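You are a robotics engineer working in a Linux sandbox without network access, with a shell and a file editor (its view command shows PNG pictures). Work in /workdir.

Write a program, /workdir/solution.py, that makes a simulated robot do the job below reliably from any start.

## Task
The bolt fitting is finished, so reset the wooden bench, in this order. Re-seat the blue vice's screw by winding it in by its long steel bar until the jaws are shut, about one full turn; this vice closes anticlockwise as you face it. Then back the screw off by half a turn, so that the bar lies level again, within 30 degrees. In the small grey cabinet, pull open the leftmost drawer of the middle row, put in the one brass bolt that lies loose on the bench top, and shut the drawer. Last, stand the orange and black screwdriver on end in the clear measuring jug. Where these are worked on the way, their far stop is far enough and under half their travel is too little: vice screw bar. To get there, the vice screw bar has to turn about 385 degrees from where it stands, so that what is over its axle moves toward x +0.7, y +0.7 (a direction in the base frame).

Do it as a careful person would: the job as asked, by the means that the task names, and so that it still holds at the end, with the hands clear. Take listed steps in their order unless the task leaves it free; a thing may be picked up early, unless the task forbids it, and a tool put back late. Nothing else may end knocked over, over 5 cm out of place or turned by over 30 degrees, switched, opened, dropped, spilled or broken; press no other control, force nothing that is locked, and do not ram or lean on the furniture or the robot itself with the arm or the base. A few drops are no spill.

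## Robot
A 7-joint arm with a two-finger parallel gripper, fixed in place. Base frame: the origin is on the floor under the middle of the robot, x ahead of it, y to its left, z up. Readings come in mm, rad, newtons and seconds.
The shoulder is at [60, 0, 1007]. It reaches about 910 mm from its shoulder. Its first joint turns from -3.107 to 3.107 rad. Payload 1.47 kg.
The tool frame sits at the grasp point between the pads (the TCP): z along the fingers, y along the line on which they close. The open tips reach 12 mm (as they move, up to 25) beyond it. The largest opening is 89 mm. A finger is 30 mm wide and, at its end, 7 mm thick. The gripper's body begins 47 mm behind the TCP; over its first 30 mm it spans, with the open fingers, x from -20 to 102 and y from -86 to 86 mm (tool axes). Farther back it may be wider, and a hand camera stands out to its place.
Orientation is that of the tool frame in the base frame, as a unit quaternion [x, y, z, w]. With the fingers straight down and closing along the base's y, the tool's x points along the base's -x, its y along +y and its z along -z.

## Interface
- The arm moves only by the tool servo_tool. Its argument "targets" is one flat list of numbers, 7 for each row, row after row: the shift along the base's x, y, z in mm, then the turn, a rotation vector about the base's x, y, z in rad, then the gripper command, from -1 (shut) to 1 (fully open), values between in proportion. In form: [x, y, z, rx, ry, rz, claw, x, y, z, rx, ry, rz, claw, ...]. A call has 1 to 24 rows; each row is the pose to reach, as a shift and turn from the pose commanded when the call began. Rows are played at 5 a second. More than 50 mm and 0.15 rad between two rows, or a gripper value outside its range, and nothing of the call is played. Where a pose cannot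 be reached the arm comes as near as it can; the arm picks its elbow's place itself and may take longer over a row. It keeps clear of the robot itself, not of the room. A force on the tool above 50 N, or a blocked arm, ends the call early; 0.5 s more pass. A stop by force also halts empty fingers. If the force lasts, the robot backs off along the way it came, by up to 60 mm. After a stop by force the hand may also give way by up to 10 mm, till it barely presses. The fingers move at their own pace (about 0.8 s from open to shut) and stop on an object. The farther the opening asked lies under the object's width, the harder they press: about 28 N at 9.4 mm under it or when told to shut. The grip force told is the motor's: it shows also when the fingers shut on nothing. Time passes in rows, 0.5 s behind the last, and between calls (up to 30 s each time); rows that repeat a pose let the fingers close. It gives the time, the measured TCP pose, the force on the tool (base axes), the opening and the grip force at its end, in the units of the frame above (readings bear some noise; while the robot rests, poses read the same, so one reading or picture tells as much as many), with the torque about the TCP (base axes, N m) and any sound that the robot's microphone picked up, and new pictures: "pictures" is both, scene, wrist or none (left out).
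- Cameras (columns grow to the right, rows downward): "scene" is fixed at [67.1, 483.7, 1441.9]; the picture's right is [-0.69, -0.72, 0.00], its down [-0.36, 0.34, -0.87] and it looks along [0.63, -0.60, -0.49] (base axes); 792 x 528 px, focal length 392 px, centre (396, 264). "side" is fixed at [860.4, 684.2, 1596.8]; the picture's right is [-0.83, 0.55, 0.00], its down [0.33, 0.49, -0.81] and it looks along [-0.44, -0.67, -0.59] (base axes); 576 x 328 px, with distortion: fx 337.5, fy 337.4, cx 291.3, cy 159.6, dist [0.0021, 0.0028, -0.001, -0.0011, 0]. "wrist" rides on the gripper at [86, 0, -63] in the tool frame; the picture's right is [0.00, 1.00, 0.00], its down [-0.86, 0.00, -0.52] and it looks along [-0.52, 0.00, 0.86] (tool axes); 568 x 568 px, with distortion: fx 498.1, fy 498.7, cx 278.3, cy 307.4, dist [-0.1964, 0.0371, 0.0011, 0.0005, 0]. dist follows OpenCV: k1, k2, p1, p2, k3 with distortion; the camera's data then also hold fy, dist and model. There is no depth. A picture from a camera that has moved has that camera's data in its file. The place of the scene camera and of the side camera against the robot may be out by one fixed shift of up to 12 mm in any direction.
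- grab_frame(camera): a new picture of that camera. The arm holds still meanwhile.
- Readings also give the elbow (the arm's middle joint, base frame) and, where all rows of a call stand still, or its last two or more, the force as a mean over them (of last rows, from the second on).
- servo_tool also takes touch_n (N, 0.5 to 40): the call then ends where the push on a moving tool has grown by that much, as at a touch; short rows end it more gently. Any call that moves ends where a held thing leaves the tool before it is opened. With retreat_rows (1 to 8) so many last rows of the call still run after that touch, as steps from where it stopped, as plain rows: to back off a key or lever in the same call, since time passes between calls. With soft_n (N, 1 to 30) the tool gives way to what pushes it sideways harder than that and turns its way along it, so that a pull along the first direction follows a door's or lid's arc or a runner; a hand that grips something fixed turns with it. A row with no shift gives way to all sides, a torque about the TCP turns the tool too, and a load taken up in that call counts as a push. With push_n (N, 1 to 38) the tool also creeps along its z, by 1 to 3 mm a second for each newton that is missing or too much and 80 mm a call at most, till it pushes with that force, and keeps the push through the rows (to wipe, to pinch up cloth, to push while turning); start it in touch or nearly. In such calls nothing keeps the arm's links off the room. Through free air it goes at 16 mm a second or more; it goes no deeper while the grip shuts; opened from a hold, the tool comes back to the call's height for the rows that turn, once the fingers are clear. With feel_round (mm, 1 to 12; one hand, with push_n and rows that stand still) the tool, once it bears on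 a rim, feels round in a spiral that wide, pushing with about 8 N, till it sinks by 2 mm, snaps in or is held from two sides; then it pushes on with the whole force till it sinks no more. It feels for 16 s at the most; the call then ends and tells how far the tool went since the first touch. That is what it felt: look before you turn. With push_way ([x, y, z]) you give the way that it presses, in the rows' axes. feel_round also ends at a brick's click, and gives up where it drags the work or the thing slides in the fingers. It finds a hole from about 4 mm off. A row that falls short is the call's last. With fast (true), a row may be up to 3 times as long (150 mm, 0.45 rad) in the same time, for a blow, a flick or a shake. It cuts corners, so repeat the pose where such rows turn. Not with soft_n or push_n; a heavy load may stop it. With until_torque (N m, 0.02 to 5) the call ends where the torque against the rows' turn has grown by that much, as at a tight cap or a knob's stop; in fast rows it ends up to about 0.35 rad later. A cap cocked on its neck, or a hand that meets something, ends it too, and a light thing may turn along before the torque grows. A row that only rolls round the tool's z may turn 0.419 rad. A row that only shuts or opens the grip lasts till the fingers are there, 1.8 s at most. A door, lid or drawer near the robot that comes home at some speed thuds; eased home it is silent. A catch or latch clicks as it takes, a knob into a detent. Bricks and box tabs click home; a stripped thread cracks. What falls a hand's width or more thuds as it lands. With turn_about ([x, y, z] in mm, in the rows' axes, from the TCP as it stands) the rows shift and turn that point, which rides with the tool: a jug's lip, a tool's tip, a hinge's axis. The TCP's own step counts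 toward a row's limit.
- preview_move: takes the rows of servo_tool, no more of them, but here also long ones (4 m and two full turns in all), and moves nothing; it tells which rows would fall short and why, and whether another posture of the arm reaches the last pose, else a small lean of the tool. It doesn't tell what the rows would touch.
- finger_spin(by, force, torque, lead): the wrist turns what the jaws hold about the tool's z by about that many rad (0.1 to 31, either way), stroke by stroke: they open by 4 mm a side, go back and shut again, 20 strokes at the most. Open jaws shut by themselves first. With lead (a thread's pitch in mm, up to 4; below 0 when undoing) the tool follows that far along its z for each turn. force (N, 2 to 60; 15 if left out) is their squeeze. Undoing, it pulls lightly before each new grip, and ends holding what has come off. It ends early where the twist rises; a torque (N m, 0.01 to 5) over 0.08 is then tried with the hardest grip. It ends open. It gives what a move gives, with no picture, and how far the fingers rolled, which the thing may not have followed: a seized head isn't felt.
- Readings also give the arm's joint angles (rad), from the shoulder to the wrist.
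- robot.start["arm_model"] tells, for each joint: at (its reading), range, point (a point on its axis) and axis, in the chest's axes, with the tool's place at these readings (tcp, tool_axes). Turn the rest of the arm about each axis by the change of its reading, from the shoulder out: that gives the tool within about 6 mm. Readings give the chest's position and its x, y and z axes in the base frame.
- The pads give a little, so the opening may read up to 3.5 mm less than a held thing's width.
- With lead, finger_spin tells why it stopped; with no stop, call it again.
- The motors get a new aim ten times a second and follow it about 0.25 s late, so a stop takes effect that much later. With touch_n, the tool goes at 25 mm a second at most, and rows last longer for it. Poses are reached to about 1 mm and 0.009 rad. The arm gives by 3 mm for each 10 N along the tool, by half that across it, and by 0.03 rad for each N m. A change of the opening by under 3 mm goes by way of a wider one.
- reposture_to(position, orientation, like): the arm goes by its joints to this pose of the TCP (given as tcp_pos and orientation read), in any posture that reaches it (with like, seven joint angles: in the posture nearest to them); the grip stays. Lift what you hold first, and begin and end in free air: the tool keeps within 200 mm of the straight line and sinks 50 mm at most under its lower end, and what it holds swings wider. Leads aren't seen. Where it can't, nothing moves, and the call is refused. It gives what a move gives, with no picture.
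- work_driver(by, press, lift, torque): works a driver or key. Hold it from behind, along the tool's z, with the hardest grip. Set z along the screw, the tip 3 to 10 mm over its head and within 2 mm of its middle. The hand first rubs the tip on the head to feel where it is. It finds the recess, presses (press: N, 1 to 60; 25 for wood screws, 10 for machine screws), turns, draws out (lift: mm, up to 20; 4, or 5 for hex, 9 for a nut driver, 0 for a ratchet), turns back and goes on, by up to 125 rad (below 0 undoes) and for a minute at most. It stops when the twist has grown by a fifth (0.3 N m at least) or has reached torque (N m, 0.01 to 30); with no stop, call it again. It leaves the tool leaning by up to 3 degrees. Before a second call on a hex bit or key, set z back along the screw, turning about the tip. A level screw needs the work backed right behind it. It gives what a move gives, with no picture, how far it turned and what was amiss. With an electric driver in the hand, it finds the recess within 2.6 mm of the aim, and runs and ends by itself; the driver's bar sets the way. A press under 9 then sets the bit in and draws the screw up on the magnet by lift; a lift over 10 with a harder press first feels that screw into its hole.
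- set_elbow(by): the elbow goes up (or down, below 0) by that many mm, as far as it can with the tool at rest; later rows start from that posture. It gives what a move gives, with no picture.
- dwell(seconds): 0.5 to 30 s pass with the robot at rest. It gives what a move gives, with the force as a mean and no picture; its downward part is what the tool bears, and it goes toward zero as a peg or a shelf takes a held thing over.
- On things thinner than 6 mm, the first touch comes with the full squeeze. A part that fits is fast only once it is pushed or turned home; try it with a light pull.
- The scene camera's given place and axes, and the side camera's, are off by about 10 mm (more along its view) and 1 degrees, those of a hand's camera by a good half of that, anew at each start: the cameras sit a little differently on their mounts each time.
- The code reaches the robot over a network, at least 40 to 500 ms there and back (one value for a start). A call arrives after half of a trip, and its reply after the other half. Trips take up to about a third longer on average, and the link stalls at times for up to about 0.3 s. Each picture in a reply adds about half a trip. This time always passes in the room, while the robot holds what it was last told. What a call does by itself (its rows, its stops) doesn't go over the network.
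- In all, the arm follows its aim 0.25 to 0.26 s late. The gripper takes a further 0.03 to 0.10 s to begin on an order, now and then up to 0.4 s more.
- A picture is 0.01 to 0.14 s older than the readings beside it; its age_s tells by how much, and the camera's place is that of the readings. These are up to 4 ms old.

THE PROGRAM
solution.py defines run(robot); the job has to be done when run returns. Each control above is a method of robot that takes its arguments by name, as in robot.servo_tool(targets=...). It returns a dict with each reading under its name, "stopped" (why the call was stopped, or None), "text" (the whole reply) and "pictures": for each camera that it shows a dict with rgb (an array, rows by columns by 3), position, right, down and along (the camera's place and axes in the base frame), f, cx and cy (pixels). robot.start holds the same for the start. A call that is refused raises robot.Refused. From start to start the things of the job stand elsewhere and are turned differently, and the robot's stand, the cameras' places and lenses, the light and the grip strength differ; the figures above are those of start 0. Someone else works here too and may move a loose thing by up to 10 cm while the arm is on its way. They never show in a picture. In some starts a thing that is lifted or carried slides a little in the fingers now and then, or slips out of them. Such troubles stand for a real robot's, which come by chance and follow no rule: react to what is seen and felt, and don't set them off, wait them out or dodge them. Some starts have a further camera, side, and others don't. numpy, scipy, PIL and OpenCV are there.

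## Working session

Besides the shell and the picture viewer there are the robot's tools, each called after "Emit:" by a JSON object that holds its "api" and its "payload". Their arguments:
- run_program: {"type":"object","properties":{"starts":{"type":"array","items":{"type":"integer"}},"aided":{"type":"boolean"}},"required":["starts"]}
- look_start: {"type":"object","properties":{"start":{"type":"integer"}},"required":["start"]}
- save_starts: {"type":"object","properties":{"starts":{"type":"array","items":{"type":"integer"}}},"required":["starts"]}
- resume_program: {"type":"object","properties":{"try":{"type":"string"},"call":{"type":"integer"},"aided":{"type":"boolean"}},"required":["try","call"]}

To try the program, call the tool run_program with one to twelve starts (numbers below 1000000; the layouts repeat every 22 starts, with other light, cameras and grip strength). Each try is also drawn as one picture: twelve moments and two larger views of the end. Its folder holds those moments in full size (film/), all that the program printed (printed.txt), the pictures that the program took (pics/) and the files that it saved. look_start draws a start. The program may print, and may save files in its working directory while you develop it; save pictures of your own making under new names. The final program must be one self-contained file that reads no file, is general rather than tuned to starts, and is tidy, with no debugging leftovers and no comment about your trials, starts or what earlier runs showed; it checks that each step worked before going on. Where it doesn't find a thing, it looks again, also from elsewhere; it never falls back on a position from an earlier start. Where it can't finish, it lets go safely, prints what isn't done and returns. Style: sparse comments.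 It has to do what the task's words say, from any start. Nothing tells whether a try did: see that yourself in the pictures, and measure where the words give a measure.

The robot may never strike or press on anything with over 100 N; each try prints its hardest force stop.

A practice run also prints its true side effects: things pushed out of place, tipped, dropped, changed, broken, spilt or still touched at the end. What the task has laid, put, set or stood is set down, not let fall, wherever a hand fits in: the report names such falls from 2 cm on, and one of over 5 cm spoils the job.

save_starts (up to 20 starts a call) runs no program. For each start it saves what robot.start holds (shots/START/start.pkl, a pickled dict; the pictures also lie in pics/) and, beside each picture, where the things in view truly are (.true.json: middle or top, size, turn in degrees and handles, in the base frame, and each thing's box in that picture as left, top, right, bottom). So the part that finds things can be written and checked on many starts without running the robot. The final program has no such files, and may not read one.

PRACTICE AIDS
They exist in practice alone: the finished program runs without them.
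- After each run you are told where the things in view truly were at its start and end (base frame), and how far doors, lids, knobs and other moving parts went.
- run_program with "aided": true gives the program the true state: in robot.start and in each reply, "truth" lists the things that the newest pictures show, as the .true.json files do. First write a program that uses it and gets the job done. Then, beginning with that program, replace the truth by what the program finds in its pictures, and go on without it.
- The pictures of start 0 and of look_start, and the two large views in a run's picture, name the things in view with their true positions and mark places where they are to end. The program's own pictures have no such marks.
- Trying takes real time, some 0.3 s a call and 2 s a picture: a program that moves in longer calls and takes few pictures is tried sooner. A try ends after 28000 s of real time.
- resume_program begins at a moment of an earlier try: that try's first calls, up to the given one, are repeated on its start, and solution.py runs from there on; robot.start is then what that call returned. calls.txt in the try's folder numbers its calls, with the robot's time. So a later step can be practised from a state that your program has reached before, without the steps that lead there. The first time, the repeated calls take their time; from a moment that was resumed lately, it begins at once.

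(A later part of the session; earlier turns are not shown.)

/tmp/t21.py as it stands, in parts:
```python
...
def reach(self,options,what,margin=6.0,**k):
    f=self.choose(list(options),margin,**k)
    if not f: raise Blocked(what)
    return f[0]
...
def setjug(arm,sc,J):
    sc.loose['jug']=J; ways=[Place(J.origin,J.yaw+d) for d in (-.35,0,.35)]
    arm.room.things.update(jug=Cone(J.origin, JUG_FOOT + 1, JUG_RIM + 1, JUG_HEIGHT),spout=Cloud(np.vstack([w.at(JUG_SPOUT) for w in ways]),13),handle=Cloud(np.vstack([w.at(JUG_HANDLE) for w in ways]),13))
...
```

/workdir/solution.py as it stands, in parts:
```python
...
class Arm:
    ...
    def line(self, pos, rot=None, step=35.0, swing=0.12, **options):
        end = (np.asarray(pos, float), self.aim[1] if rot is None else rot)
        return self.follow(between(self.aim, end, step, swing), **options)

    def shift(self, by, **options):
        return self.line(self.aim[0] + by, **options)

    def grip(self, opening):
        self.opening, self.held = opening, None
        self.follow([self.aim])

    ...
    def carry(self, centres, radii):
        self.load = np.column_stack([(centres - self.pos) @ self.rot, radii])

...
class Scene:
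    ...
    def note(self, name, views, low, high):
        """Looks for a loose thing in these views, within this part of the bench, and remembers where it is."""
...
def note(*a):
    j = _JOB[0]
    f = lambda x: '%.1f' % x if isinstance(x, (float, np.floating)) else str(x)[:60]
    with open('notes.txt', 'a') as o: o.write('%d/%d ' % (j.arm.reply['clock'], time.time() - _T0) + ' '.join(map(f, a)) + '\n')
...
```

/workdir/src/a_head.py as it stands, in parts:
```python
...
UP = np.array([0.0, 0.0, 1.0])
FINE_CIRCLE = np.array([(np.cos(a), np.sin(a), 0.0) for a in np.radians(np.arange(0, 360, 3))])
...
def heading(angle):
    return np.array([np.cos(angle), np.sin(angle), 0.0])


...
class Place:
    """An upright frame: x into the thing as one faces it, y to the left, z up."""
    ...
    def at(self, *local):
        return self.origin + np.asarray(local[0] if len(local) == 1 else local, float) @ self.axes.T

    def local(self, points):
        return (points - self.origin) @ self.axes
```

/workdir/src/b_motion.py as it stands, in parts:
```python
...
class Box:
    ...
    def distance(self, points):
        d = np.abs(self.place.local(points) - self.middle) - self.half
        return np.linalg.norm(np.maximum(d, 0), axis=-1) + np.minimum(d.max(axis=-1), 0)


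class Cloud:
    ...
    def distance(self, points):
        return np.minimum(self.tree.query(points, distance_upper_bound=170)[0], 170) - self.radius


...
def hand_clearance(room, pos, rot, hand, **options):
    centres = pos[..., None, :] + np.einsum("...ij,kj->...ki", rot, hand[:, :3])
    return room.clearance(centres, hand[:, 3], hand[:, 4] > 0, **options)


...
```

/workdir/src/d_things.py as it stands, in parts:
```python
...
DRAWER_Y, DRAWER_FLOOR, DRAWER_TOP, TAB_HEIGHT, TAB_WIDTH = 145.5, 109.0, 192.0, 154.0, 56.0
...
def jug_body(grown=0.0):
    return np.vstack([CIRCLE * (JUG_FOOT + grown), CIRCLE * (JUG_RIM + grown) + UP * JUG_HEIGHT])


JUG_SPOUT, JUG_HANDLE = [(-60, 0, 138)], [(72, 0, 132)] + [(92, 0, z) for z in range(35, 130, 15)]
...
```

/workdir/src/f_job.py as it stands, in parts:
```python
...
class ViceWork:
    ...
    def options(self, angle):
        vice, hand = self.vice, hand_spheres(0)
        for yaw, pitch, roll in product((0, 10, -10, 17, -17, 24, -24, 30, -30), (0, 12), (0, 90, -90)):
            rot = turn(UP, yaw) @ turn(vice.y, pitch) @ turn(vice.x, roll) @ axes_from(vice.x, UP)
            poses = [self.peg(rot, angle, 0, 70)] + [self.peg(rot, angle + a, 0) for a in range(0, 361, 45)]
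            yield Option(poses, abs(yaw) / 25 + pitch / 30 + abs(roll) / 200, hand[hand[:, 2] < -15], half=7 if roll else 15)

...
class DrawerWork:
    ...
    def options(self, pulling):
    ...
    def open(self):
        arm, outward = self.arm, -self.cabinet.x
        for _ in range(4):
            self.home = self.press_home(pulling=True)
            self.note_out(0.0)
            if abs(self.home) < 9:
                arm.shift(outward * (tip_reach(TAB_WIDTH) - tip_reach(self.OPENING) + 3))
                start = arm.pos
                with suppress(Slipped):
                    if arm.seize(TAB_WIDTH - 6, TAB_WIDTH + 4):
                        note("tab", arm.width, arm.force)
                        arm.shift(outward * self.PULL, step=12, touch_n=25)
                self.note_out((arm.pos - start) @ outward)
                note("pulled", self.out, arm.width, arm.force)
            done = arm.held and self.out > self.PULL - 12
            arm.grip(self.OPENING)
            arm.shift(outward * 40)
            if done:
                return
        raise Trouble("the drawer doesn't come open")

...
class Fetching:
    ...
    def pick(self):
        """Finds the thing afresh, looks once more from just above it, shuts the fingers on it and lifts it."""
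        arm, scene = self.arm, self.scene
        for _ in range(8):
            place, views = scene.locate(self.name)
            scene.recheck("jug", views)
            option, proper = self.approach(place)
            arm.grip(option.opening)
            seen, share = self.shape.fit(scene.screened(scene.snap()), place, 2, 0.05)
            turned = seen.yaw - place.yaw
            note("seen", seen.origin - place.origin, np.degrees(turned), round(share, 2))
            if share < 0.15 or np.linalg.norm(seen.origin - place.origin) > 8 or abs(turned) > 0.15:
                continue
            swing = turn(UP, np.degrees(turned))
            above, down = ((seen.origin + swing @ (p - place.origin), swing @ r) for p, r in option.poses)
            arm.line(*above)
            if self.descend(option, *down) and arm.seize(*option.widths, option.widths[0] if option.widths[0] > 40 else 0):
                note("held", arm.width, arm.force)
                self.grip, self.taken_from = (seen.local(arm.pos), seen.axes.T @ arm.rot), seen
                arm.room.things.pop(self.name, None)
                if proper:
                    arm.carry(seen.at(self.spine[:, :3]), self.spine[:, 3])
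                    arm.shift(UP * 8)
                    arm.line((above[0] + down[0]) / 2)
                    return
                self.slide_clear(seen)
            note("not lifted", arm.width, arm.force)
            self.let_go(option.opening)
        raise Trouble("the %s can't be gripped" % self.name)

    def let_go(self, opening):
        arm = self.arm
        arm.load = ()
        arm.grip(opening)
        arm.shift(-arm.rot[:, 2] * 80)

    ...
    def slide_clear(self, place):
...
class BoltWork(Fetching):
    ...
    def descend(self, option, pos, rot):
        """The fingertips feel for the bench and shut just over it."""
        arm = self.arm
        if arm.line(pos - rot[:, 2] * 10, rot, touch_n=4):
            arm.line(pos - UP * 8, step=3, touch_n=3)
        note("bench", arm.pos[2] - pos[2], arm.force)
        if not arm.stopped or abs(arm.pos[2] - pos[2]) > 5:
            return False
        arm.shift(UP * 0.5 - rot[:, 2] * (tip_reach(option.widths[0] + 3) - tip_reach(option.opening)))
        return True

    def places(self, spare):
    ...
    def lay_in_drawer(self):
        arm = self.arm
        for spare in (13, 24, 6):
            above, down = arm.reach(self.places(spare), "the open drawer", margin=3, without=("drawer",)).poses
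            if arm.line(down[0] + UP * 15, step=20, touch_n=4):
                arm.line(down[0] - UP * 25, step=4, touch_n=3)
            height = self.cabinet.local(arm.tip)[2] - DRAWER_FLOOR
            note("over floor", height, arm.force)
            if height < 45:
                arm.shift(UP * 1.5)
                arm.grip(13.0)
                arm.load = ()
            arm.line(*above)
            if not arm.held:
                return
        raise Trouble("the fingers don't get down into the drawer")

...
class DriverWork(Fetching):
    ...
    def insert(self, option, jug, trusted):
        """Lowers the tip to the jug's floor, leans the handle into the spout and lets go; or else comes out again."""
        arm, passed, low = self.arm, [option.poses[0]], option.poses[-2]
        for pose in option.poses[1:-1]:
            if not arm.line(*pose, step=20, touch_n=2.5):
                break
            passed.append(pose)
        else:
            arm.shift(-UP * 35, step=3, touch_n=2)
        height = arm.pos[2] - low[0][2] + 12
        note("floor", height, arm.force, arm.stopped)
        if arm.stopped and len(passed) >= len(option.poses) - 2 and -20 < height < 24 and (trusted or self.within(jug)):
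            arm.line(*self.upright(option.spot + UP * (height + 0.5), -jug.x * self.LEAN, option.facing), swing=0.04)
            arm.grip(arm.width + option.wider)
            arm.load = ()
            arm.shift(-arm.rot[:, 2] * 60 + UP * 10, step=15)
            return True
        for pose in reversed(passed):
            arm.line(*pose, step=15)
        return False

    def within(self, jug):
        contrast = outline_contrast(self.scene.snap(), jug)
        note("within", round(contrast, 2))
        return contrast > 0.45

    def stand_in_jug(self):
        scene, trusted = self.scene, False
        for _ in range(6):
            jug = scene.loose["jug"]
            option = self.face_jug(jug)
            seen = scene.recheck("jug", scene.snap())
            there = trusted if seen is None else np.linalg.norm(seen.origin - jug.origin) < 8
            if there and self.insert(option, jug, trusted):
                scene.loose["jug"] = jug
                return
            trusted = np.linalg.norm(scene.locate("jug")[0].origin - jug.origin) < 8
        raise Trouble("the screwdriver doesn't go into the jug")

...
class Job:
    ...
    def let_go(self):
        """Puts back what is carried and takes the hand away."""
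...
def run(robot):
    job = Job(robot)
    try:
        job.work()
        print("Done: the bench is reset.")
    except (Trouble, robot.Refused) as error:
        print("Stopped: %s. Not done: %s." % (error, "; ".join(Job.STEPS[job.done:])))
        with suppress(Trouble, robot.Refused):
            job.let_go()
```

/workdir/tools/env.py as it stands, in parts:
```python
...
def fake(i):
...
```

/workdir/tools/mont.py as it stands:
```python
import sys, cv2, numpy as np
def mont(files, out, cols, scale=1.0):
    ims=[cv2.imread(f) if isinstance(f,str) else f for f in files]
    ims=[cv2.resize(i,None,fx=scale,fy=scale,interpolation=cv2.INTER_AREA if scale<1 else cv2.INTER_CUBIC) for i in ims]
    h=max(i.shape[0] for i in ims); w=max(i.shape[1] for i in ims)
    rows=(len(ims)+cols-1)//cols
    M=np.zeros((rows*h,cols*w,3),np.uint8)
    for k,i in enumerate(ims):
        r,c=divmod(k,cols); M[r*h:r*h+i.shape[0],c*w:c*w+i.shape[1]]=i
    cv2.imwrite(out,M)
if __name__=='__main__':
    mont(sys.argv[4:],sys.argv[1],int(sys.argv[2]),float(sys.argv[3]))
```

```bash
cd /workdir && cat src/d_things.py
```

```text
# ---------------------------------------------------------------- finding things

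def ramp(x, view):
    return np.clip(x, -1, 1) * view.valid


def coolness(view):
    return -view.feature(tone)[..., :2].sum(axis=-1)


def blue(view):
    return ramp((view.feature(coolness) - 0.75) / 0.15, view)


def slate(view):
    cool, light = view.feature(coolness), view.feature(tone)[..., 2]
    return ramp(np.minimum(np.minimum(cool - 0.3, 0.62 - cool) / 0.05, (light + 0.8) / 0.1), view)


def grey(view):
    cool = view.feature(coolness)
    return ramp(np.minimum(cool - 0.06, 0.75 - cool) / 0.1, view)


def brass(view):
    red, yellow = view.feature(tone)[..., 0], view.feature(tone)[..., 1]
    return ramp((yellow - 0.8 * np.maximum(red, 0) - 0.14) / 0.12, view)


def orange(view):
    red, yellow, light = np.moveaxis(view.feature(tone), -1, 0)
    return ramp(np.minimum(np.minimum(red - 0.13, yellow + 0.02) / 0.08, (light + 0.9) / 0.15), view)


def black(view):
    return ramp(np.minimum((-0.35 - view.feature(tone)[..., 2]) / 0.2, (view.feature(coolness) - 0.1) / 0.08), view)


def steel(view):
    """Thin things that are darker and greyer than what is round them."""
    mark = view.feature(coolness) - 0.5 * view.feature(tone)[..., 2]
    return ramp((mark - cv2.GaussianBlur(mark, (0, 0), 8) - 0.03) / 0.08, view)


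def on_wood(view):
    cool, light = cv2.blur(view.feature(coolness), (3, 3)), view.feature(tone)[..., 2]
    return view.valid * cv2.erode(np.uint8((cool < 0.25) & (cool > -0.13) & (light > -0.75)), np.ones((5, 5)))


def haze(view):
    """Wood seen through clear plastic is a little greyer than the wood round it."""
    cool, wood = np.minimum(view.feature(coolness), 0.13), view.feature(on_wood)
    around = cv2.GaussianBlur(cool * wood, (0, 0), 14) / (cv2.GaussianBlur(wood, (0, 0), 14) + 1e-3)
    return np.clip((cool - 0.7 * around - 0.012) / 0.025, -1, 1) * wood


def visible(view):
    return view.valid


def rod(x0, r0, x1, r1, z):
    return np.vstack([CIRCLE[::2, ::-1] * r + (x, 0, z) for x, r in ((x0, r0), (x1, r1))])


class Shape:
    """A thing's look: for each colour feature, convex solids in the thing's own frame with their paint."""

    def __init__(self, *layers):
        self.layers = layers
        self.middle = np.vstack([points for _, solids in layers for points, _ in solids]).mean(axis=0)

    def score(self, views, place, make=None):
        return sum(cover(view, view.feature(make or own), [(place.at(points), paint) for points, paint in solids])
                   for view in views for own, solids in self.layers)

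    def placed(self, x, y, yaw, top):
        return Place(np.array([x, y, top]) - Place([0, 0, 0], yaw).at(self.middle * [1, 1, 0]), yaw)

    def fit(self, views, place, step, precision=0.03):
        """The best place near this one, and how well the colours agree there, from -1 to 1."""
        x, score = climb(lambda x: self.score(views, self.placed(*x, place.origin[2])),
                         [*place.at(self.middle)[:2], place.yaw], [step, step, step / 100], precision)
        place = self.placed(*x, place.origin[2])
        return place, score / max(self.score(views, place, visible), 100.0)

    def find(self, views, top, yaws, possible):
        """Looks round the largest patches of the shape's colour that lie at possible spots."""
        patches = []
        for view in views:
            mask = np.uint8(cv2.blur(view.feature(self.layers[0][0]), (25, 25)) > -0.4) & (view.valid > 0)
            mask &= cv2.dilate(np.uint8(cv2.blur(view.feature(self.layers[0][0]), (5, 5)) > 0.5), np.ones((15, 15)))
            _, _, stats, centres = cv2.connectedComponentsWithStats(mask)
            for area, spot in zip(stats[1:, 4], view.on_level(centres[1:], top + self.middle[2])):
                if area > 600 and view.depth(spot) < 1200 and possible(spot):
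                    patches.append((area * view.depth(spot) ** 2, spot))
        spots = [spot for _, spot in sorted(patches, key=lambda p: -p[0])[:5]]
        if not spots:
            return None
        trials = [max((self.placed(*spot[:2], yaw, top) for spot in spots), key=lambda place: self.score(views, place))
                  for yaw in yaws]
        fits = [self.fit(views, place, 30, 0.15) for place in trials]
        best = max(fits, key=lambda fit: self.score(views, fit[0]))[0]
        place, share = self.fit(views, best, 6, 0.05)
        return place if share > 0.5 and possible(place.at(self.middle)) else None


VICE = Shape((blue, [(corners((x0, -y, z0), (x1, y, z1)), paint) for x0, x1, y, z0, z1, paint in (
    (4, 47, 35, 32, 90, 1), (32, 90, 70, 100, 125, 1), (59, 182, 82, 3, 13, 1), (67, 176, 38, 6, 70, 1),
    (66, 101, 43, 6, 120, 1), (50, 72, 75, 125, 127, 0))]))
SCREW_HEIGHT, BAR_X, BAR_HALF, SCREW_PITCH, BENCH_EDGE = 46.0, -16.0, 82.0, 6.0, 58.0

CABINET_SIZE = (0, -197.5, 3), (156, 197.5, 301)
CABINET = Shape((slate, [(corners(*CABINET_SIZE), 1)]))
DRAWER_Y, DRAWER_FLOOR, DRAWER_TOP, TAB_HEIGHT, TAB_WIDTH = 145.5, 109.0, 192.0, 154.0, 56.0

BOLT = Shape((brass, [(rod(-24.5, 3.3, 24.5, 3.3, 4), 1)]))
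DRIVER_AXIS, DRIVER_TIP = 15.0, 101.0
BUTT, GRIP, COLLAR, SHAFT = (rod(*part, DRIVER_AXIS) for part in (
    (-102, 11, -88, 16), (-86, 16.5, -27, 13), (-25, 13, -1, 12), (8, 3, DRIVER_TIP, 3)))
DRIVER = Shape((orange, [(BUTT, 1), (GRIP, 0), (COLLAR, 1)]), (black, [(BUTT, 0), (GRIP, 1), (COLLAR, 0)]),
               (steel, [(GRIP, 0), (COLLAR, 0), (SHAFT, 1)]))
DRIVER_SPINE = np.array([(x, 0, DRIVER_AXIS, r) for x, r in (
    (-88, 16), (-70, 17), (-50, 16), (-30, 14), (-12, 13), (12, 4), (34, 4), (56, 4), (78, 4), (97, 4))], float)

JUG_FOOT, JUG_RIM, JUG_HEIGHT, JUG_FLOOR = 48.5, 60.0, 145.0, 5.0


def jug_body(grown=0.0):
    return np.vstack([CIRCLE * (JUG_FOOT + grown), CIRCLE * (JUG_RIM + grown) + UP * JUG_HEIGHT])


JUG_SPOUT, JUG_HANDLE = [(-60, 0, 138)], [(72, 0, 132)] + [(92, 0, z) for z in range(35, 130, 15)]
JUG_BODY = Shape((haze, [(jug_body(), 1)]))
JUG = Shape((haze, [(jug_body(), 1), (corners((58, -11, 126), (92, 11, 142)), 1),
                    (corners((88, -11, 28), (102, 11, 130)), 1),
                    (np.array([(-72, 0, 145), (-45, -38, 145), (-45, 38, 145), (-58, 0, 112)]), 1)]))


def bar_angle(views, vice):
    """Degrees by which the bar's left end stands above level, and how clearly the views show it."""
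    angles, radii = np.radians(np.arange(-90, 90, 1.5)), np.r_[-76:-21:3, 22:77:3]
    along = np.cos(angles)[:, None] * vice.y + np.sin(angles)[:, None] * UP
    best = np.zeros(len(angles))
    for depth, side in product((BAR_X, BAR_X + 3, BAR_X + 6), (-2, 0, 2)):
        line = vice.at(depth, side, SCREW_HEIGHT) + radii[:, None] * along[:, None]
        contrasts = []
        for view in views:
            across = unit(np.cross(along[:, None], line - view.eye))
            t = [view.sample(view.feature(tone), line + across * d) * [3, 3, 1] for d in (-7, -2.5, 2.5, 7)]
            edges = np.minimum(np.linalg.norm(t[0] - t[1], axis=-1), np.linalg.norm(t[2] - t[3], axis=-1))
            greys = np.minimum(*(view.sample(view.feature(grey), line + across * d) for d in (-2, 2)))
            contrasts.append(np.nan_to_num(np.minimum(edges, 0.3) * np.maximum(greys, 0)).mean(axis=1))
        best = np.maximum(best, np.mean(contrasts, axis=0))
    peak = np.argmax(cv2.blur(np.tile(best, 3)[None], (3, 1))[0, len(best):2 * len(best)])
    others = np.abs(wrap(angles - angles[peak], np.pi)) > 0.25
    return np.degrees(angles[peak]), best[peak] / max(best[others].max(), 0.02)


class Area:
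    """A patch of the bench top, as a grid in the bench's frame."""
    STEP = 2.0

    def __init__(self, bench, low, high):
        self.bench = bench
        self.points = bench.at(grid(*(np.arange(a, b, self.STEP) for a, b in zip(low, high)), [0])[:, :, 0])

    def layer(self, views, make, z, *unseen):
        return np.float32(seen_mean(views, make, self.points + UP * z, *unseen))

    def probe(self, layer, cells, yaws, xs, ys):
        """The layer's mean over a pattern of points, for the pattern laid at each cell with each yaw."""
        pattern = grid(xs, ys, [0]).reshape(-1, 3) / self.STEP
        steps = np.rint([Place([0, 0, 0], yaw).at(pattern)[:, :2] for yaw in yaws]).astype(int)
        margin = np.abs(steps).max()
        padded = np.pad(layer, margin)
        return padded.ravel()[((cells + margin) @ [padded.shape[1], 1])[:, None, None] + steps @ [padded.shape[1], 1]].mean(-1)

    def best(self, scores, cells, yaws):
        n, k = np.unravel_index(np.argmax(scores), scores.shape)
        return Place(self.points[tuple(cells[n])], self.bench.yaw + yaws[k]), scores[n, k]


def find_bolt(views, area):
    layer = (area.layer(views, brass, 4, 2 if len(views) > 2 else 1, -0.5) + 1) / 2
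    cells, yaws = np.argwhere(layer > 0.3), np.radians(np.arange(0, 180, 7.5))
    if not len(cells):
        return None
    scores = area.probe(layer, cells, yaws, np.linspace(-21, 21, 8), [0]) \
        - area.probe(layer, cells, yaws, np.linspace(-20, 20, 3), [-14, -10, 10, 14]) * 2 \
        - area.probe(layer, cells, yaws, [-40, -34, 34, 40], [0])
    place, score = area.best(scores, cells, yaws)
    find_bolt.debug = round(score, 2)
    if score < 0.45:
        return None
    place, share = BOLT.fit(views, place, 2, 0.1)
    find_bolt.debug = round(score, 2), round(share, 2)
    return place if share > 0 else None


def find_driver(views, area):
    oranges, blacks, steels = (np.maximum(area.layer(views, make, DRIVER_AXIS), 0) for make in (orange, black, steel))
    cells, yaws = np.argwhere(oranges[::2, ::2] > 0.3) * 2, np.radians(np.arange(0, 360, 6))
    if not len(cells):
        return None
    collar, butt, grip, shaft, beside = (area.probe(layer, cells, yaws, xs, ys) for layer, xs, ys in (
        (oranges, (-7, 0, 7), (-7, 7)), (oranges, (-86, -80), (-8, 8)), (blacks, (-65, -45, -25), (-8, 8)),
        (steels, range(22, 110, 12), [0]), (oranges, (-80, -40, 0), (-30, 30))))
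    place, score = area.best(np.cbrt(collar * butt * grip) * (1 + 0.5 * shaft) - beside, cells, yaws)
    if score < 0.3:
        return None
    starts = Place(place.at(13, 0, 0), place.yaw), Place(place.at(-90, 0, 0), place.yaw + np.pi)
    place, share = max((DRIVER.fit(views, start, 4, 0.05) for start in starts), key=lambda f: DRIVER.score(views, f[0]))
    find_driver.debug = round(score, 2), round(share, 2)
    return place if share > 0.35 else None


def find_jug(views, area):
    """The jug's foot, turned toward its handle."""
    ticks = np.arange(-80, 81, area.STEP)
    r, scores, fits = np.hypot(ticks[:, None], ticks), 0, []
    for z in (10, 70, 130):
        radius = np.interp(z, (0, JUG_HEIGHT), (JUG_FOOT, JUG_RIM))
        disc, band = r < radius, (r > radius) & (r < radius + 20)
        scores += cv2.filter2D(area.layer(views, haze, z), -1, disc / disc.sum() - 0.7 * band / band.sum(),
                               borderType=cv2.BORDER_CONSTANT)
    for _ in range(4):
        foot = area.points[np.unravel_index(np.argmax(scores), scores.shape)]
        scores[np.linalg.norm(area.points - foot, axis=-1) < 50] = -9
        place = turned_jug(views, JUG_BODY.fit(views, Place(foot, 0), 10, 0.15)[0].origin)
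        fits.append((outline_contrast(views, place), place))
        if fits[-1][0] > 1.2:
            break
    find_jug.debug = [round(f[0], 2) for f in fits]
    contrast, place = max(fits, key=lambda fit: fit[0])
    return place if contrast > 0.85 else None


def turned_jug(views, foot):
    place = max((Place(foot, yaw) for yaw in np.radians(np.arange(0, 360, 15))), key=lambda p: JUG.score(views, p))
    return JUG.fit(views, place, 4, 0.1)[0]


def handle_ways(views, jug):
    """Every way in which the jug's handle may point, for all that the views show."""
    places = [Place(jug.origin, jug.yaw + d) for d in np.radians(np.arange(0, 360, 20))]
    scores = np.array([JUG.score(views, place) for place in places])
    return [place for place, score in zip(places, scores) if score >= (scores.max() + np.median(scores)) / 2]


def outline_contrast(views, jug):
    """How much hazier it is just inside the jug's outline than just outside it, from -2 to 2."""
    def sums(make):
        return np.diff([sum(cover(v, v.feature(make), [(jug.at(jug_body(grown)), 1)]) for v in views)
                        for grown in (-9, -1, 1, 9)])[::2]

    inside, outside = sums(haze) / np.maximum(sums(on_wood), 0.5 * sums(visible) + 1500)
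    return inside - outside


def butt_over(views, jug):
    """Where the screwdriver's orange end shows over the jug's rim, or None."""
    ticks = np.arange(-100, 101, 5)
    points = jug.at(grid(ticks, ticks, np.arange(JUG_HEIGHT, JUG_HEIGHT + 70, 5))).reshape(-1, 3)
    votes = seen_mean(views, orange, points[:, None] + np.vstack([np.eye(3), -np.eye(3)]) * 9, 2, -1).mean(axis=1)
    return points[votes > votes.max() - 0.1].mean(axis=0) if votes.max() > 0.5 else None


def gloom(view):
    cool = cv2.blur(view.feature(coolness), (5, 5))
    dark = np.minimum((-0.4 - view.feature(tone)[..., 2]) / 0.15, np.minimum(0.65 - cool, cool - 0.12) / 0.08)
    return ramp(cv2.morphologyEx(dark, cv2.MORPH_OPEN, np.ones((9, 9))), view)


def gloom_spread(view):
    return cv2.blur(view.feature(gloom), (51, 51))


def find_lamp(views, bench, low, high):
    """Points on the shade of a dark lamp over the bench, if there is one."""
    def shade(x, heights=(-40, 25, 65)):
        axes = axes_from(UP + np.r_[np.clip(x[3:], -0.6, 0.6), 0], bench.x)
        return x[:3] + np.vstack([CIRCLE * np.interp(h, (-40, 25, 65), (67, 33, 27)) + UP * h for h in heights]) @ axes.T

    def score(x, make=gloom):
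        return sum(cover(view, view.feature(make), [(shade(x), 1)]) for view in views)

    points = bench.at(grid(*(np.arange(a, b, 16.0) for a, b in zip(low, high)))).reshape(-1, 3)
    votes = np.array([view.sample(view.feature(gloom_spread), points) for view in views])
    votes = np.nansum(np.minimum(votes, 3 * votes), axis=0)
    x = np.r_[points[np.argmax(votes)], 0, 0]
    for step in (20, 8):
        x, best = climb(score, x, [step] * 3 + [step / 150] * 2, 0.1)
    return shade(x, np.linspace(-40, 80, 9)) if votes.max() > 1.2 and best > 0.3 * score(x, visible) else None
```

```bash
cd /workdir && for r in runs/0{1,2,3}*_start*; do [ -f $r/notes.txt ] && python3 - "$r" <<'E'
import sys,re
import numpy as np
r=sys.argv[1]; last={}; out=[]; stage='survey'
for l in open(r+'/notes.txt'):
    t=l.split()[0].split('/')[0]
    for k,s in (('stop ','vice'),('pulled','drawer open'),('over floor','bolt laid'),('slide','slid'),('slipped','slipped'),('held','held')):
        if re.match(r'\S+ '+k,l): stage=s
    m=re.match(r'\S+ find (\w+) \[([^\]]*)\]',l)
    if m:
        p=np.array(m.group(2).split(),float); n=m.group(1)
        if n in last and np.linalg.norm(p-last[n][0])>20 and stage not in('slid','slipped'): out.append('%s moved %d between %s(%s) and %s(%s)'%(n,np.linalg.norm(p-last[n][0]),last[n][1],last[n][2],t,stage))
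        last[n]=(p,t,stage)
    if re.match(r'\S+ slipped',l): out.append('slip at '+t)
if out: print(r[5:],'; '.join(out))
E
done; ls runs | wc -l
```

```text
015_start50 bolt moved 24 between 152(drawer open) and 167(drawer open)
018_start64 slip at 163
018_start67 jug moved 92 between 56(survey) and 187(drawer open)
019_start95 jug moved 87 between 168(drawer open) and 226(bolt laid)
019_start97 bolt moved 93 between 165(drawer open) and 187(drawer open)
020_start103 bolt moved 80 between 154(drawer open) and 179(drawer open)
020_start95 screwdriver moved 94 between 230(bolt laid) and 258(bolt laid)
032_start106 slip at 349
032_start120 jug moved 50 between 155(vice) and 188(drawer open)
68
```

```bash
cd /workdir && for r in 018_start67 019_start95 032_start120; do echo == $r; grep -E "find jug|reach the|pulled|face|held|^\S+ end" runs/$r/notes.txt | cut -c1-130; done; cat /tmp/t21.py; cat tools/env.py
```

```text
== 018_start67
37/67 find jug [813.9  -6.9 841.1] 178.9 [np.float64(1.45)]
56/112 find jug [814.8  -6.8 840.6] 179.6 [np.float64(1.41)]
87/143 reach the vice's bar cost 1.4 2.8 gap 11.9 [ 1.7  0.2  0.   2.4 -1.   1.8 -2. ]
138/205 reach the vice's bar cost 1.4 2.8 gap 12.1 [ 1.7  0.2  0.   2.5 -1.   1.8 -2. ]
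166/238 reach the drawer cost 0.0 2.0 gap 5.1 [-0.4  0.4  0.   2.2 -0.5 -0.8  0.2]
169/241 face 4.2 [-5.   0.2 -0.1] stopped in row 5: the force on the tool changed by as much a
177/252 pulled 119.0 55.8 [ 0.1 -2.1  2.2]
187/266 find jug [791.   82.3 840.6] 315.0 [np.float64(1.33)]
191/269 reach the bolt cost 0.0 0.9 gap 12.0 [-0.   0.   0.1  2.1 -0.   1.1  0. ]
200/280 held 5.2 [ 0.  -0.6  0.6]
207/289 reach the open drawer cost 0.7 1.5 gap 38.4 [ 0.4  0.6 -1.   1.2  0.5  1.5  2.7]
228/313 reach the drawer cost 0.0 1.5 gap 5.1 [-0.5  0.2 -0.   2.6 -0.6 -1.   0.2]
235/322 face 2.6 [-4.3  0.1  0.6] stopped in row 15: the force on the tool changed by as much 
241/329 find jug [791.7  80.7 840.6] 176.8 [np.float64(1.13), np.float64(1.14), np.float64(1.14), np.fl
246/335 find jug None None [np.float64(0.07), np.float64(0.1), np.float64(0.0), np.floa
253/342 reach the screwdriver cost 0.0 0.9 gap 19.2 [-0.  -0.5 -0.   2.5 -0.2  1.  -1.8]
262/350 held 33.4 [0.1 0.4 0.3]
271/362 reach the jug cost 2.1 3.5 gap 13.6 [-0.4 -0.  -0.1  2.3  2.1  1.5 -2.4]
271/364 find jug None None [np.float64(0.18), np.float64(0.18), np.float64(0.18), np.fl
276/373 find jug None None [np.float64(0.85), np.float64(0.85), np.float64(0.85), np.fl
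279/379 find jug [791.1  80.7 840.6] 180.9 [np.float64(0.59), np.float64(0.99), np.float64(0.99), np.fl
283/385 reach the jug cost 2.1 3.4 gap 13.6 [-0.4 -0.  -0.1  2.3  2.1  1.5 -2.4]
283/387 find jug None None [np.float64(0.2), np.float64(0.2), np.float64(0.19), np.floa
316/432 end (array([327.6, 240.2, 840.6]), -0.00014445692073279562) (array([ 760.6, -279.3,  840.6]), -0.00030402466872897103)
== 019_start95
43/76 find jug [ 713.7 -133.5  841. ] 315.5 [np.float64(1.62)]
67/127 find jug [ 714.3 -133.6  840.5] 315.7 [np.float64(1.63)]
89/143 reach the vice's bar cost 0.0 1.0 gap 15.0 [ 1.   0.7 -0.   1.7 -1.4  1.7  2.4]
145/197 reach the drawer cost 0.0 1.9 gap 5.1 [-0.3  0.4 -0.   2.2  0.7 -0.9 -0.3]
148/199 face 1.5 [-0.5  1.2 -0.2] stopped in row 5: the force on the tool changed by as much a
158/211 pulled 121.8 55.6 [0.1 0.6 0.5]
168/224 find jug [ 714.5 -133.8  840.5] 315.7 [np.float64(1.79)]
175/229 reach the bolt cost 0.7 2.0 gap 9.4 [-0.1  0.2 -0.   1.9 -0.1  1.  -2.4]
185/238 held 9.6 [-0.2  0.  -0.4]
191/246 reach the open drawer cost 1.2 1.7 gap 30.9 [-1.2  0.4  0.9  1.3 -0.5  1.3 -2.6]
214/271 reach the drawer cost 0.0 1.6 gap 5.1 [-0.1  0.2  0.   2.6  0.8 -1.1 -0.3]
222/279 face 1.1 [-2.5  1.5  0.9] stopped in row 15: the force on the tool changed by as much 
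226/285 find jug [ 802.3 -132.4  840.5] 314.1 [np.float64(1.79)]
229/289 find jug [ 802.1 -133.   840.5] 313.0 [np.float64(1.52)]
234/295 find jug [ 802.7 -132.6  840.5] 0.9 [np.float64(1.82)]
243/303 reach the screwdriver cost 0.0 1.4 gap 13.9 [-0.4  0.7 -0.   1.  -0.   1.6 -0. ]
252/312 held 33.6 [ 0.1 -0.4 -0.6]
254/315 reach the jug no clear way to the jug
268/331 end (array([613.3, 222.1, 840.5]), -0.7838312796791943) (array([ 551.7, -452.3,  840.5]), -0.7826256733734375)
== 032_start120
48/71 find jug [714.4 -63.1 840.9] 315.6 [np.float64(1.61)]
75/135 find jug [714.3 -63.5 841.1] 316.4 [np.float64(1.61)]
102/155 reach the vice's bar cost 0.0 0.9 gap 15.0 [ 1.1  0.8 -0.   1.4 -1.4  1.8  2.3]
155/207 find jug [714.1 -63.1 841.1] 315.7 [np.float64(1.42)]
162/213 reach the drawer cost 0.0 1.6 gap 5.1 [-0.1  0.4 -0.   2.3  0.9 -1.  -0.4]
165/215 face 2.2 [-2.   1.5  0.2] stopped in row 5: the force on the tool changed by as much a
173/225 pulled 119.6 55.5 [ 4.1  3.3 -1.2]
188/240 find jug [ 696.8 -110.6  841.1] 317.4 [np.float64(1.7)]
197/247 reach the bolt cost 0.0 1.2 gap 12.0 [-0.   0.2 -0.   1.8  0.   1.1 -2.4]
207/257 held 5.0 [1.4 0.1 0. ]
212/266 reach the open drawer cost 0.6 1.1 gap 22.8 [-0.5  0.3  0.1  1.3 -0.1  1.4 -2.7]
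236/297 find jug [ 696.7 -110.5  841.1] 316.2 [np.float64(1.5)]
243/302 reach the drawer cost 0.0 1.6 gap 5.1 [ 0.2  0.2 -0.   2.6  1.1 -1.1 -0.3]
250/311 face 1.7 [-1.8  1.2  0.3] stopped in row 15: the force on the tool changed by as much 
257/320 find jug [ 696.2 -110.5  841.1] 316.3 [np.float64(1.46)]
265/328 find jug None None [np.float64(0.25), np.float64(0.17), np.float64(0.14), np.fl
272/334 reach the screwdriver cost 0.7 2.0 gap 19.5 [ 0.4 -0.7 -0.8  2.4  2.6 -0.9  0.2]
280/342 held 33.9 [ 0.2 -1.3  0.4]
292/357 reach the jug cost 0.0 1.2 gap 13.6 [-0.1 -0.3 -0.   2.  -0.   0.9  0. ]
292/359 find jug [ 696.5 -110.5  841.1] 317.0 [np.float64(0.16), np.float64(1.39)]
328/400 end (array([613.4, 292.3, 841.1]), -0.7829833905010711) (array([ 551.5, -382. ,  841.1]), -0.7854749641284723)
exec(open('/workdir/tools/env.py').read())
def reach(self,options,what,margin=6.0,**k):
    f=self.choose(list(options),margin,**k)
    if not f: raise Blocked(what)
    return f[0]
Arm.reach=reach
def setjug(arm,sc,J):
    sc.loose['jug']=J; ways=[Place(J.origin,J.yaw+d) for d in (-.35,0,.35)]
    arm.room.things.update(jug=Cone(J.origin, JUG_FOOT + 1, JUG_RIM + 1, JUG_HEIGHT),spout=Cloud(np.vstack([w.at(JUG_SPOUT) for w in ways]),13),handle=Cloud(np.vstack([w.at(JUG_HANDLE) for w in ways]),13))
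if __name__=='__main__':
  for i in map(int,sys.argv[1:]):
    arm,sc,B=fake(i); S=DriverWork(arm,sc); P=Place(B.at(150,-400,0),0); g=next(S.grips(P))
    p,r=g.poses[1]; S.grip=P.local(p),P.axes.T@r; arm.load=np.column_stack([(P.at(DRIVER_SPINE[:,:3])-p)@r,DRIVER_SPINE[:,3]]); arm.room.things.pop('screwdriver',None); arm.width=33
    J0=sc.loose['jug']; out=[]; t=time.time()
    for r,a in [(0,0)]+list(product((50,95),range(0,360,45))):
        J=Place(J0.origin+heading(B.yaw+np.radians(a))*r,J0.yaw)
        if arm.room.things['cabinet'].distance(J.origin+UP*100)<62: out.append('%d@%d -'%(r,a)); continue
        setjug(arm,sc,J)
        try: o=S.face_jug(J); out.append('%d@%d %.1f g%d'%(r,a,o.cost,o.gap))
        except Blocked: out.append('%d@%d NONE'%(r,a))
    print(i,' | '.join(out),round(time.time()-t),flush=True)
import sys; sys.path.insert(0,'/workdir/tools')
import glob, pickle, json, time
exec(''.join(open(f).read() for f in sorted(glob.glob('/workdir/src/*.py'))))
np.set_printoptions(precision=2,suppress=True,linewidth=170)
from mont import mont
def start_of(i): return pickle.load(open(f'/workdir/shots/{i}/start.pkl','rb'))
def truth(i):
    th={}
    for f in sorted(glob.glob(f'/workdir/shots/{i}/pics/*.true.json')):
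        for t in json.load(open(f))['things']:
            if t['name']=='brass bolt' and t['centre'][2]>900: continue
            th[t['name']]=t
    return th
def bench_of(th):
    v=th['vice screw bar']; return Place([*v['pivot'][:2],840],bearing(v['axis']))
def jug_of(th):
    j=th['measuring jug']; return np.array([*j['centre'][:2],840.])-heading(np.radians(j['yaw']))*16
STARTS=[23,26,6,10,14,39,20,19,33,9]
def load(s):
    f=sorted(glob.glob(f'/workdir/runs/01[12]_start{s}/data.pkl'))[-1]
    th,log,sp=pickle.load(open(f,'rb')); m=Mount(); V={}
    for tag,pic,p,R,w,tr in log: V.setdefault(tag,[]).append(View(pic,m,p,R,fingers(w)))
    return th,V,m
def bgr(v): return np.ascontiguousarray(v.rgb[...,::-1])
def loadc(s):
    th,V,m=load(s); m.shift,m.twist,z=pickle.load(open(f'/workdir/view/cal{s}.pkl','rb')); B=bench_of(th)
    P=B.at(np.stack(np.broadcast_arrays(np.arange(80,420,10.)[:,None],np.arange(-600,-100,10.)[None],0.),-1))
    m.wood=np.log(np.nanmedian(np.array([v.sample(np.float32(v.rgb),P) for v in V['ring2']]).reshape(-1,3),axis=0)+6)
    return th,V,m,B
def rec(run):
    R=pickle.load(open(glob.glob(f'/workdir/runs/*{run}/rec.pkl')[-1],'rb')); m=Mount(); m.__dict__.update(R['mount']); V=[]
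    for p,pos,rot,parts in R['log']:
        p['rgb']=cv2.imdecode(p['rgb'],1); V.append(View(p,m,pos,rot,parts)); V[-1].pos=pos; V[-1].rot=rot
    return R,V,m
def note(*a): pass
class FakeRobot:
    class Refused(Exception): pass
    def __init__(s,i): s.start=start_of(i)
def fake(i):
    th=truth(i); B=bench_of(th); arm=Arm(FakeRobot(i),Room()); sc=Scene(arm); sc.vice=B; sc.cabinet=Place(B.at(432,-520,0),B.yaw); sc.furnish()
    ax=axes_from(UP+B.x*.37,B.x); sh=B.at(401,-81,369)+np.vstack([CIRCLE*np.interp(h,(-40,25,65),(67,33,27))+UP*h for h in np.linspace(-40,80,9)])@ax.T
    arm.room.things['lamp']=Cloud(np.vstack([sh+B.x*d for d in range(0,300,15)]),6)
    yaw=np.radians(th['measuring jug']['yaw']); J=Place(jug_of(th)+heading(yaw)*1.5,yaw); sc.loose['jug']=J; arm.room.things.update(jug=Cone(J.origin, JUG_FOOT + 1, JUG_RIM + 1, JUG_HEIGHT),spout=Cloud(J.at(JUG_SPOUT),13),handle=Cloud(J.at(JUG_HANDLE),13))
    if 'cross screwdriver' in th:
        sd=th['cross screwdriver']; c=np.array(sd['centre'],float); sc.remember('screwdriver',Place([*c[:2],840],bearing(c-sd['handles'][0])))
    sc.remember('bolt',Place(B.at(197,-219,0),B.yaw)); arm.q=np.array([bearing(B.at(200,-200,0)),0,0,1.8,0,1,0.])
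    return arm,sc,B
def scene_of(run,start,n=13):
    R,V,m=rec(run); arm=Arm(FakeRobot(start),Room()); sc=Scene(arm); sc.mount=m; sc.vice,sc.cabinet=Place(*R['vice']),Place(*R['cabinet']); sc.furnish()
    shade=find_lamp(V[:n],sc.bench,(140,sc.low[1],250),(*sc.high,500))
    if shade is not None: arm.room.things['lamp']=Cloud(np.vstack([shade+sc.bench.x*d for d in range(0,300,15)]),6)
    sc.overview=sc.screened(V[:n])
    for name in sc.FINDERS: sc.note(name,sc.overview,sc.low,sc.high)
    arm.q=np.array([bearing(sc.bench.at(140,-200,0)),0,0,1.8,0,1,0.])
    return arm,sc,V
def why(arm,o,without=()):
    out=[]
    for pos,rot in o.poses:
        c=pos+o.hand[:,:3]@rot.T
        g={n:(t.distance(c)-o.hand[:,3]) for n,t in arm.room.things.items() if n not in without}
        n=min(g,key=lambda n:g[n].min()); out+=[n,round(g[n].min()),o.hand[g[n].argmin(),:4].round()]
    return out
```

```bash
cd /workdir && cat > /tmp/t30.py <<'E'
exec(open('/tmp/t21.py').read().split("if __name__")[0])
for i in map(int,sys.argv[1:]):
    arm,sc,B=fake(i); D=DrawerWork(arm,sc); J0=sc.loose['jug']; cab=sc.cabinet
    o0=arm.reach(D.options(True),'d',margin=2,without=('drawer',))
    box=Box(cab,(-120-16,DRAWER_Y-46,DRAWER_FLOOR-4),(0,DRAWER_Y+46,DRAWER_TOP))
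    n=sw=hit=blk=0; out=[]
    for r,a in product((50,75,98),range(0,360,30)):
        J=Place(J0.origin+heading(B.yaw+np.radians(a))*r,J0.yaw)
        pts=J.at(jug_body())
        if min(arm.room.things[k].distance(pts).min() for k in('cabinet','vice'))<0: continue
        n+=1; setjug(arm,sc,J)
        s=box.distance(np.vstack([J.at(FINE_CIRCLE*60+UP*143),J.at(JUG_HANDLE)])).min()<0
        h=hand_clearance(arm.room,*o0.path,o0.hand,without=('cabinet',)).min()
        try: arm.reach(D.options(True),'d',margin=2,without=('drawer',)); b=False
        except Blocked: b=True
        sw+=s; hit+=(h<0 and not s); blk+=(b and not s)
        if s or b or h<0: out.append('%d@%d %s%s h%d'%(r,a,'S'*int(s),'B'*b,h))
    print(i,cab.local(J0.origin).round(),'n',n,'swept',sw,'hit',hit,'blocked',blk,'|',', '.join(out),flush=True)
E
ls shots | tr '\n' ' '; python3 /tmp/t30.py 0 1 2 3 6 7 8 10 14 20 21
```

```text
0 1 10 11 12 13 14 15 16 17 18 19 2 20 21 22 23 24 25 26 27 28 29 3 30 31 32 33 34 35 36 37 38 39 4 5 6 7 8 9 0 [-109.  340.    0.] n 36 swept 1 hit 0 blocked 0 | 98@270 SB h-6
1 [ 51. 273.   0.] n 21 swept 0 hit 0 blocked 0 | 
2 [-109.  340.    0.] n 36 swept 1 hit 0 blocked 0 | 98@270 SB h-6
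3 [-109.  340.    0.] n 36 swept 1 hit 2 blocked 0 | 98@240  h0, 98@270 SB h-6, 98@300  h0
6 [-224.  383.    0.] n 36 swept 0 hit 0 blocked 0 | 
7 [-109.  341.    0.] n 36 swept 1 hit 0 blocked 0 | 98@270 SB h-6
8 [-110.  340.    0.] n 36 swept 1 hit 0 blocked 0 | 98@270 SB h-6
10 [-109.  340.    0.] n 36 swept 1 hit 0 blocked 0 | 98@270 SB h-6
14 [-110.  340.    0.] n 36 swept 1 hit 0 blocked 0 | 98@270 SB h-6
20 [-110.  340.    0.] n 36 swept 1 hit 0 blocked 0 | 98@270 SB h-6
21 [-109.  340.    0.] n 36 swept 1 hit 2 blocked 0 | 98@240  h0, 98@270 SB h-6, 98@300  h0
```

```bash
cd /workdir && cat tools/rb.sh tools/resume.py; tail -25 runs/019_start95/calls.txt | cut -c1-150; ls runs | tail -22 | tr '\n' ' '
```

```text
#!/bin/sh
# rb.sh run layout body
cd /workdir; cat src/*.py tools/dev.py tools/resume.py > solution.py; printf '_resumed("%s", %s, """%s""")\n' "$1" "$2" "$3" >> solution.py

def _resumed(run_dir, layout, body):
    import glob
    def _init2(self, robot):
        base = pickle.load(open('/workdir/shots/%d/start.pkl' % layout, 'rb'))
        for k in ('arm_model',):
            if k not in robot.start: robot.start[k] = base[k]
        _i(self, robot)
    def work(self):
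        R = pickle.load(open('/workdir/runs/%s/rec.pkl' % run_dir, 'rb')); sc = self.scene; sc.mount.__dict__.update(R['mount']); V = []
        for p, pos, rot, parts in R['log'][:13]:
            p['rgb'] = cv2.imdecode(p['rgb'], 1); V.append(View(p, sc.mount, pos, rot, parts))
        sc.vice, sc.cabinet = Place(*R['vice']), Place(*R['cabinet']); sc.furnish()
        shade = find_lamp(V, sc.bench, (140, sc.low[1], 250), (*sc.high, 500))
        if shade is not None: sc.room.things['lamp'] = Cloud(np.vstack([shade + sc.bench.x * d for d in range(0, 300, 15)]), 6)
        sc.overview = sc.screened(V)
        for name in sc.FINDERS: sc.note(name, sc.overview, sc.low, sc.high)
        arm, scene = self.arm, sc
        vice, drawer = ViceWork(arm, scene), DrawerWork(arm, scene)
        bolt, driver = self.fetching = BoltWork(arm, scene, drawer), DriverWork(arm, scene)
        exec(body, globals(), locals())
    Job.__init__, Job.work = _init2, work
96 229.8 s reposture_to
97 230.0 s grab_frame
98 233.1 s reposture_to
99 234.4 s reposture_to
100 234.7 s grab_frame
101 236.5 s servo_tool
102 239.5 s reposture_to
103 240.5 s reposture_to
104 242.7 s reposture_to
105 243.9 s reposture_to
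106 244.9 s servo_tool
107 245.1 s grab_frame
108 246.4 s servo_tool
109 251.1 s servo_tool
110 252.5 s servo_tool
111 253.5 s servo_tool
112 254.8 s servo_tool
113 256.4 s reposture_to
114 259.3 s servo_tool
115 261.1 s servo_tool
116 262.6 s dwell
117 263.8 s servo_tool
118 265.3 s servo_tool
119 268.1 s reposture_to
120 268.4 s grab_frame
022_start101 023_start98 024_start98 025_start98 026_start98 027_start98 028_start101 029_start101 030_start101 031_start101 032_start104 032_start105 032_start106 032_start107 032_start120 032_start123 033_start108 033_start109 033_start111 033_start116 033_start118 033_start124 
```

```bash
cd /workdir && python3 - <<'E'
import re
p='src/f_job.py'; s=open(p).read()
old=s[s.index('                arm.room.things.pop(self.name, None)\n'):s.index('            note("not lifted"')]
new='''                arm.room.things.pop(self.name, None)
                with suppress(Slipped):
                    if proper:
                        arm.carry(seen.at(self.spine[:, :3]), self.spine[:, 3])
                        arm.shift(UP * 8)
                        arm.line((above[0] + down[0]) / 2)
                        return
                    self.slide_clear(seen)
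'''
s=s.replace(old,new)
old=s[s.index('            if arm.line(down[0] + UP * 15, step=20, touch_n=4):'):s.index('            arm.line(*above)\n            if not arm.held:')]
new='''            with suppress(Slipped):
                if arm.line(down[0] + UP * 15, step=20, touch_n=4):
                    arm.line(down[0] - UP * 25, step=4, touch_n=3)
                note("over floor", self.cabinet.local(arm.tip)[2] - DRAWER_FLOOR, arm.force)
                if self.cabinet.local(arm.tip)[2] < DRAWER_FLOOR + 45:
                    arm.shift(UP * 1.5)
                    arm.grip(13.0)
                    arm.load = ()
'''
s=s.replace(old,new)
s=s.replace('''"""Lowers the tip to the jug's floor, leans the handle into the spout and lets go; or else comes out again."""''','''"""Lowers the tip to the jug's floor and leans the handle into the spout, or else comes out again."""''')
s=s.replace('''            arm.grip(arm.width + option.wider)
            arm.load = ()
            arm.shift(-arm.rot[:, 2] * 60 + UP * 10, step=15)
            return True
''','''            return True
''')
s=s.replace('''    def within(self, jug):''','''    def release(self, option):
        arm = self.arm
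        arm.grip(arm.width + option.wider)
        arm.load = ()
        arm.shift(-arm.rot[:, 2] * 60 + UP * 10, step=15)

    def within(self, jug):''')
s=s.replace('''            if there and self.insert(option, jug, trusted):
                scene.loose["jug"] = jug
                return
''','''            try:
                inside = there and self.insert(option, jug, trusted)
            except Slipped:
                self.release(option)
                raise
            if inside:
                self.release(option)
                scene.loose["jug"] = jug
                return
''')
s=s.replace('''    except (Trouble, robot.Refused) as error:
        print(''','''    except Exception as error:
        print(''')
s=s.replace("        with suppress(Trouble, robot.Refused):\n            job.let_go()","        with suppress(Exception):\n            job.let_go()")
open(p,'w').write(s)
E
sed -n 70,100p runs/019_start95/calls.txt | tr '\n' ';'; grep -E "face|find jug" runs/019_start95/notes.txt | cut -c1-60; sh tools/rb.sh 019_start95 7 "driver.stand()"; tail -3 solution.py
```

```text
70 176.6 s grab_frame;71 177.7 s servo_tool;72 181.7 s servo_tool;73 183.5 s servo_tool;74 184.5 s servo_tool;75 185.8 s servo_tool;76 186.8 s servo_tool;77 187.9 s servo_tool;78 190.3 s reposture_to;79 191.7 s reposture_to;80 195.8 s servo_tool;81 197.6 s servo_tool;82 199.3 s dwell;83 200.3 s servo_tool;84 201.4 s servo_tool;85 202.8 s servo_tool;86 204.8 s servo_tool;87 209.3 s reposture_to;88 209.5 s grab_frame;89 210.8 s servo_tool;90 213.4 s reposture_to;91 214.8 s reposture_to;92 222.6 s servo_tool;93 223.8 s servo_tool;94 226.6 s reposture_to;95 226.8 s grab_frame;96 229.8 s reposture_to;97 230.0 s grab_frame;98 233.1 s reposture_to;99 234.4 s reposture_to;100 234.7 s grab_frame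;43/76 find jug [ 713.7 -133.5  841. ] 315.5 [np.float64(1.62
67/127 find jug [ 714.3 -133.6  840.5] 315.7 [np.float64(1.6
148/199 face 1.5 [-0.5  1.2 -0.2] stopped in row 5: the forc
168/224 find jug [ 714.5 -133.8  840.5] 315.7 [np.float64(1.
222/279 face 1.1 [-2.5  1.5  0.9] stopped in row 15: the for
226/285 find jug [ 802.3 -132.4  840.5] 314.1 [np.float64(1.
229/289 find jug [ 802.1 -133.   840.5] 313.0 [np.float64(1.
234/295 find jug [ 802.7 -132.6  840.5] 0.9 [np.float64(1.82
        exec(body, globals(), locals())
    Job.__init__, Job.work = _init2, work
_resumed("019_start95", 7, """driver.stand()""")
```

Emit:
{"api": "resume_program", "payload": {"try": "019_start95", "call": 93}}

```text
start 95: the program ran to its end; ended at 313 s after 50 calls; force stops 0; side effects: none; picture: runs/034_start95/film.png
truly, at the start (base frame, mm): vice screw bar middle [602.0, 233.0, 886.0], turned to 385.0 degrees (shut 0.0, open 200.0); middle left small parts cabinet drawer middle [706.0, -401.0, 977.0], slid to 0.0 (shut 0.0, open 125.0); brass bolt middle [597.0, -73.0, 844.0], turned -45.0 degrees; middle left small parts cabinet drawer inside top [707.0, -402.0, 949.0], turned -135.0 degrees; cross screwdriver middle [525.0, -191.0, 855.0], turned 158.0 degrees; measuring jug middle [725.0, -144.0, 912.0], turned -45.0 degrees
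truly, at the end (base frame, mm): vice screw bar middle [604.0, 230.0, 886.0], turned to 182.2 degrees (shut 0.0, open 200.0); middle left small parts cabinet drawer middle [706.0, -401.0, 977.0], slid to -0.0 (shut 0.0, open 125.0); middle left small parts cabinet drawer inside top [707.0, -402.0, 949.0], turned -135.0 degrees; cross screwdriver middle [770.0, -104.0, 943.0], turned -39.0 degrees; measuring jug middle [813.0, -143.0, 912.0], turned -44.0 degrees; top left small parts cabinet drawer middle [706.0, -401.0, 1074.0], slid to 0.0 (shut 0.0, open 125.0); top second small parts cabinet drawer middle [638.0, -470.0, 1074.0], slid to 0.0 (shut 0.0, open 125.0); middle second small parts cabinet drawer middle [638.0, -470.0, 977.0], slid to 0.0 (shut 0.0, open 125.0); top third small parts cabinet drawer middle [569.0, -538.0, 1074.0], slid to 0.0 (shut 0.0, open 125.0); bottom left small parts cabinet drawer middle [706.0, -401.0, 880.0], slid to 0.0 (shut 0.0, open 125.0); middle third small parts cabinet drawer middle [569.0, -538.0, 977.0], slid to 0.0 (shut 0.0, open 125.0); blank brass plaque middle [707.0, -402.0, 853.0], turned -45.0 degrees; bottom second small parts cabinet drawer middle [638.0, -470.0, 880.0], slid to 0.0 (shut 0.0, open 125.0); blank brass plaque middle [388.0, -430.0, 841.0], turned -37.0 degrees; blank brass plaque middle [639.0, -471.0, 853.0], turned -45.0 degrees; bottom third small parts cabinet drawer middle [569.0, -538.0, 880.0], slid to 0.0 (shut 0.0, open 125.0)
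truly, parts that move: vice screw bar turns from 0 (shut) to 200 (open) degrees: 385 at the start, -0 to 385 on the way, 182.2 at the end; middle left small parts cabinet drawer slides from 0 (shut) to 125 (open) mm: 0 at the start, 0 to 123.2 on the way, -0 at the end; top right small parts cabinet drawer slides from 0 (shut) to 125 (open) mm: 0 at the start, 0 to 0 on the way, 0 at the end; top third small parts cabinet drawer slides from 0 (shut) to 125 (open) mm: 0 at the start, 0 to 0 on the way, 0 at the end; top second small parts cabinet drawer slides from 0 (shut) to 125 (open) mm: 0 at the start, 0 to 0 on the way, 0 at the end; top left small parts cabinet drawer slides from 0 (shut) to 125 (open) mm: 0 at the start, 0 to 0 on the way, 0 at the end; middle third small parts cabinet drawer slides from 0 (shut) to 125 (open) mm: 0 at the start, 0 to 0 on the way, 0 at the end; middle second small parts cabinet drawer slides from 0 (shut) to 125 (open) mm: 0 at the start, 0 to 0 on the way, 0 at the end
Done: the bench is reset.
```

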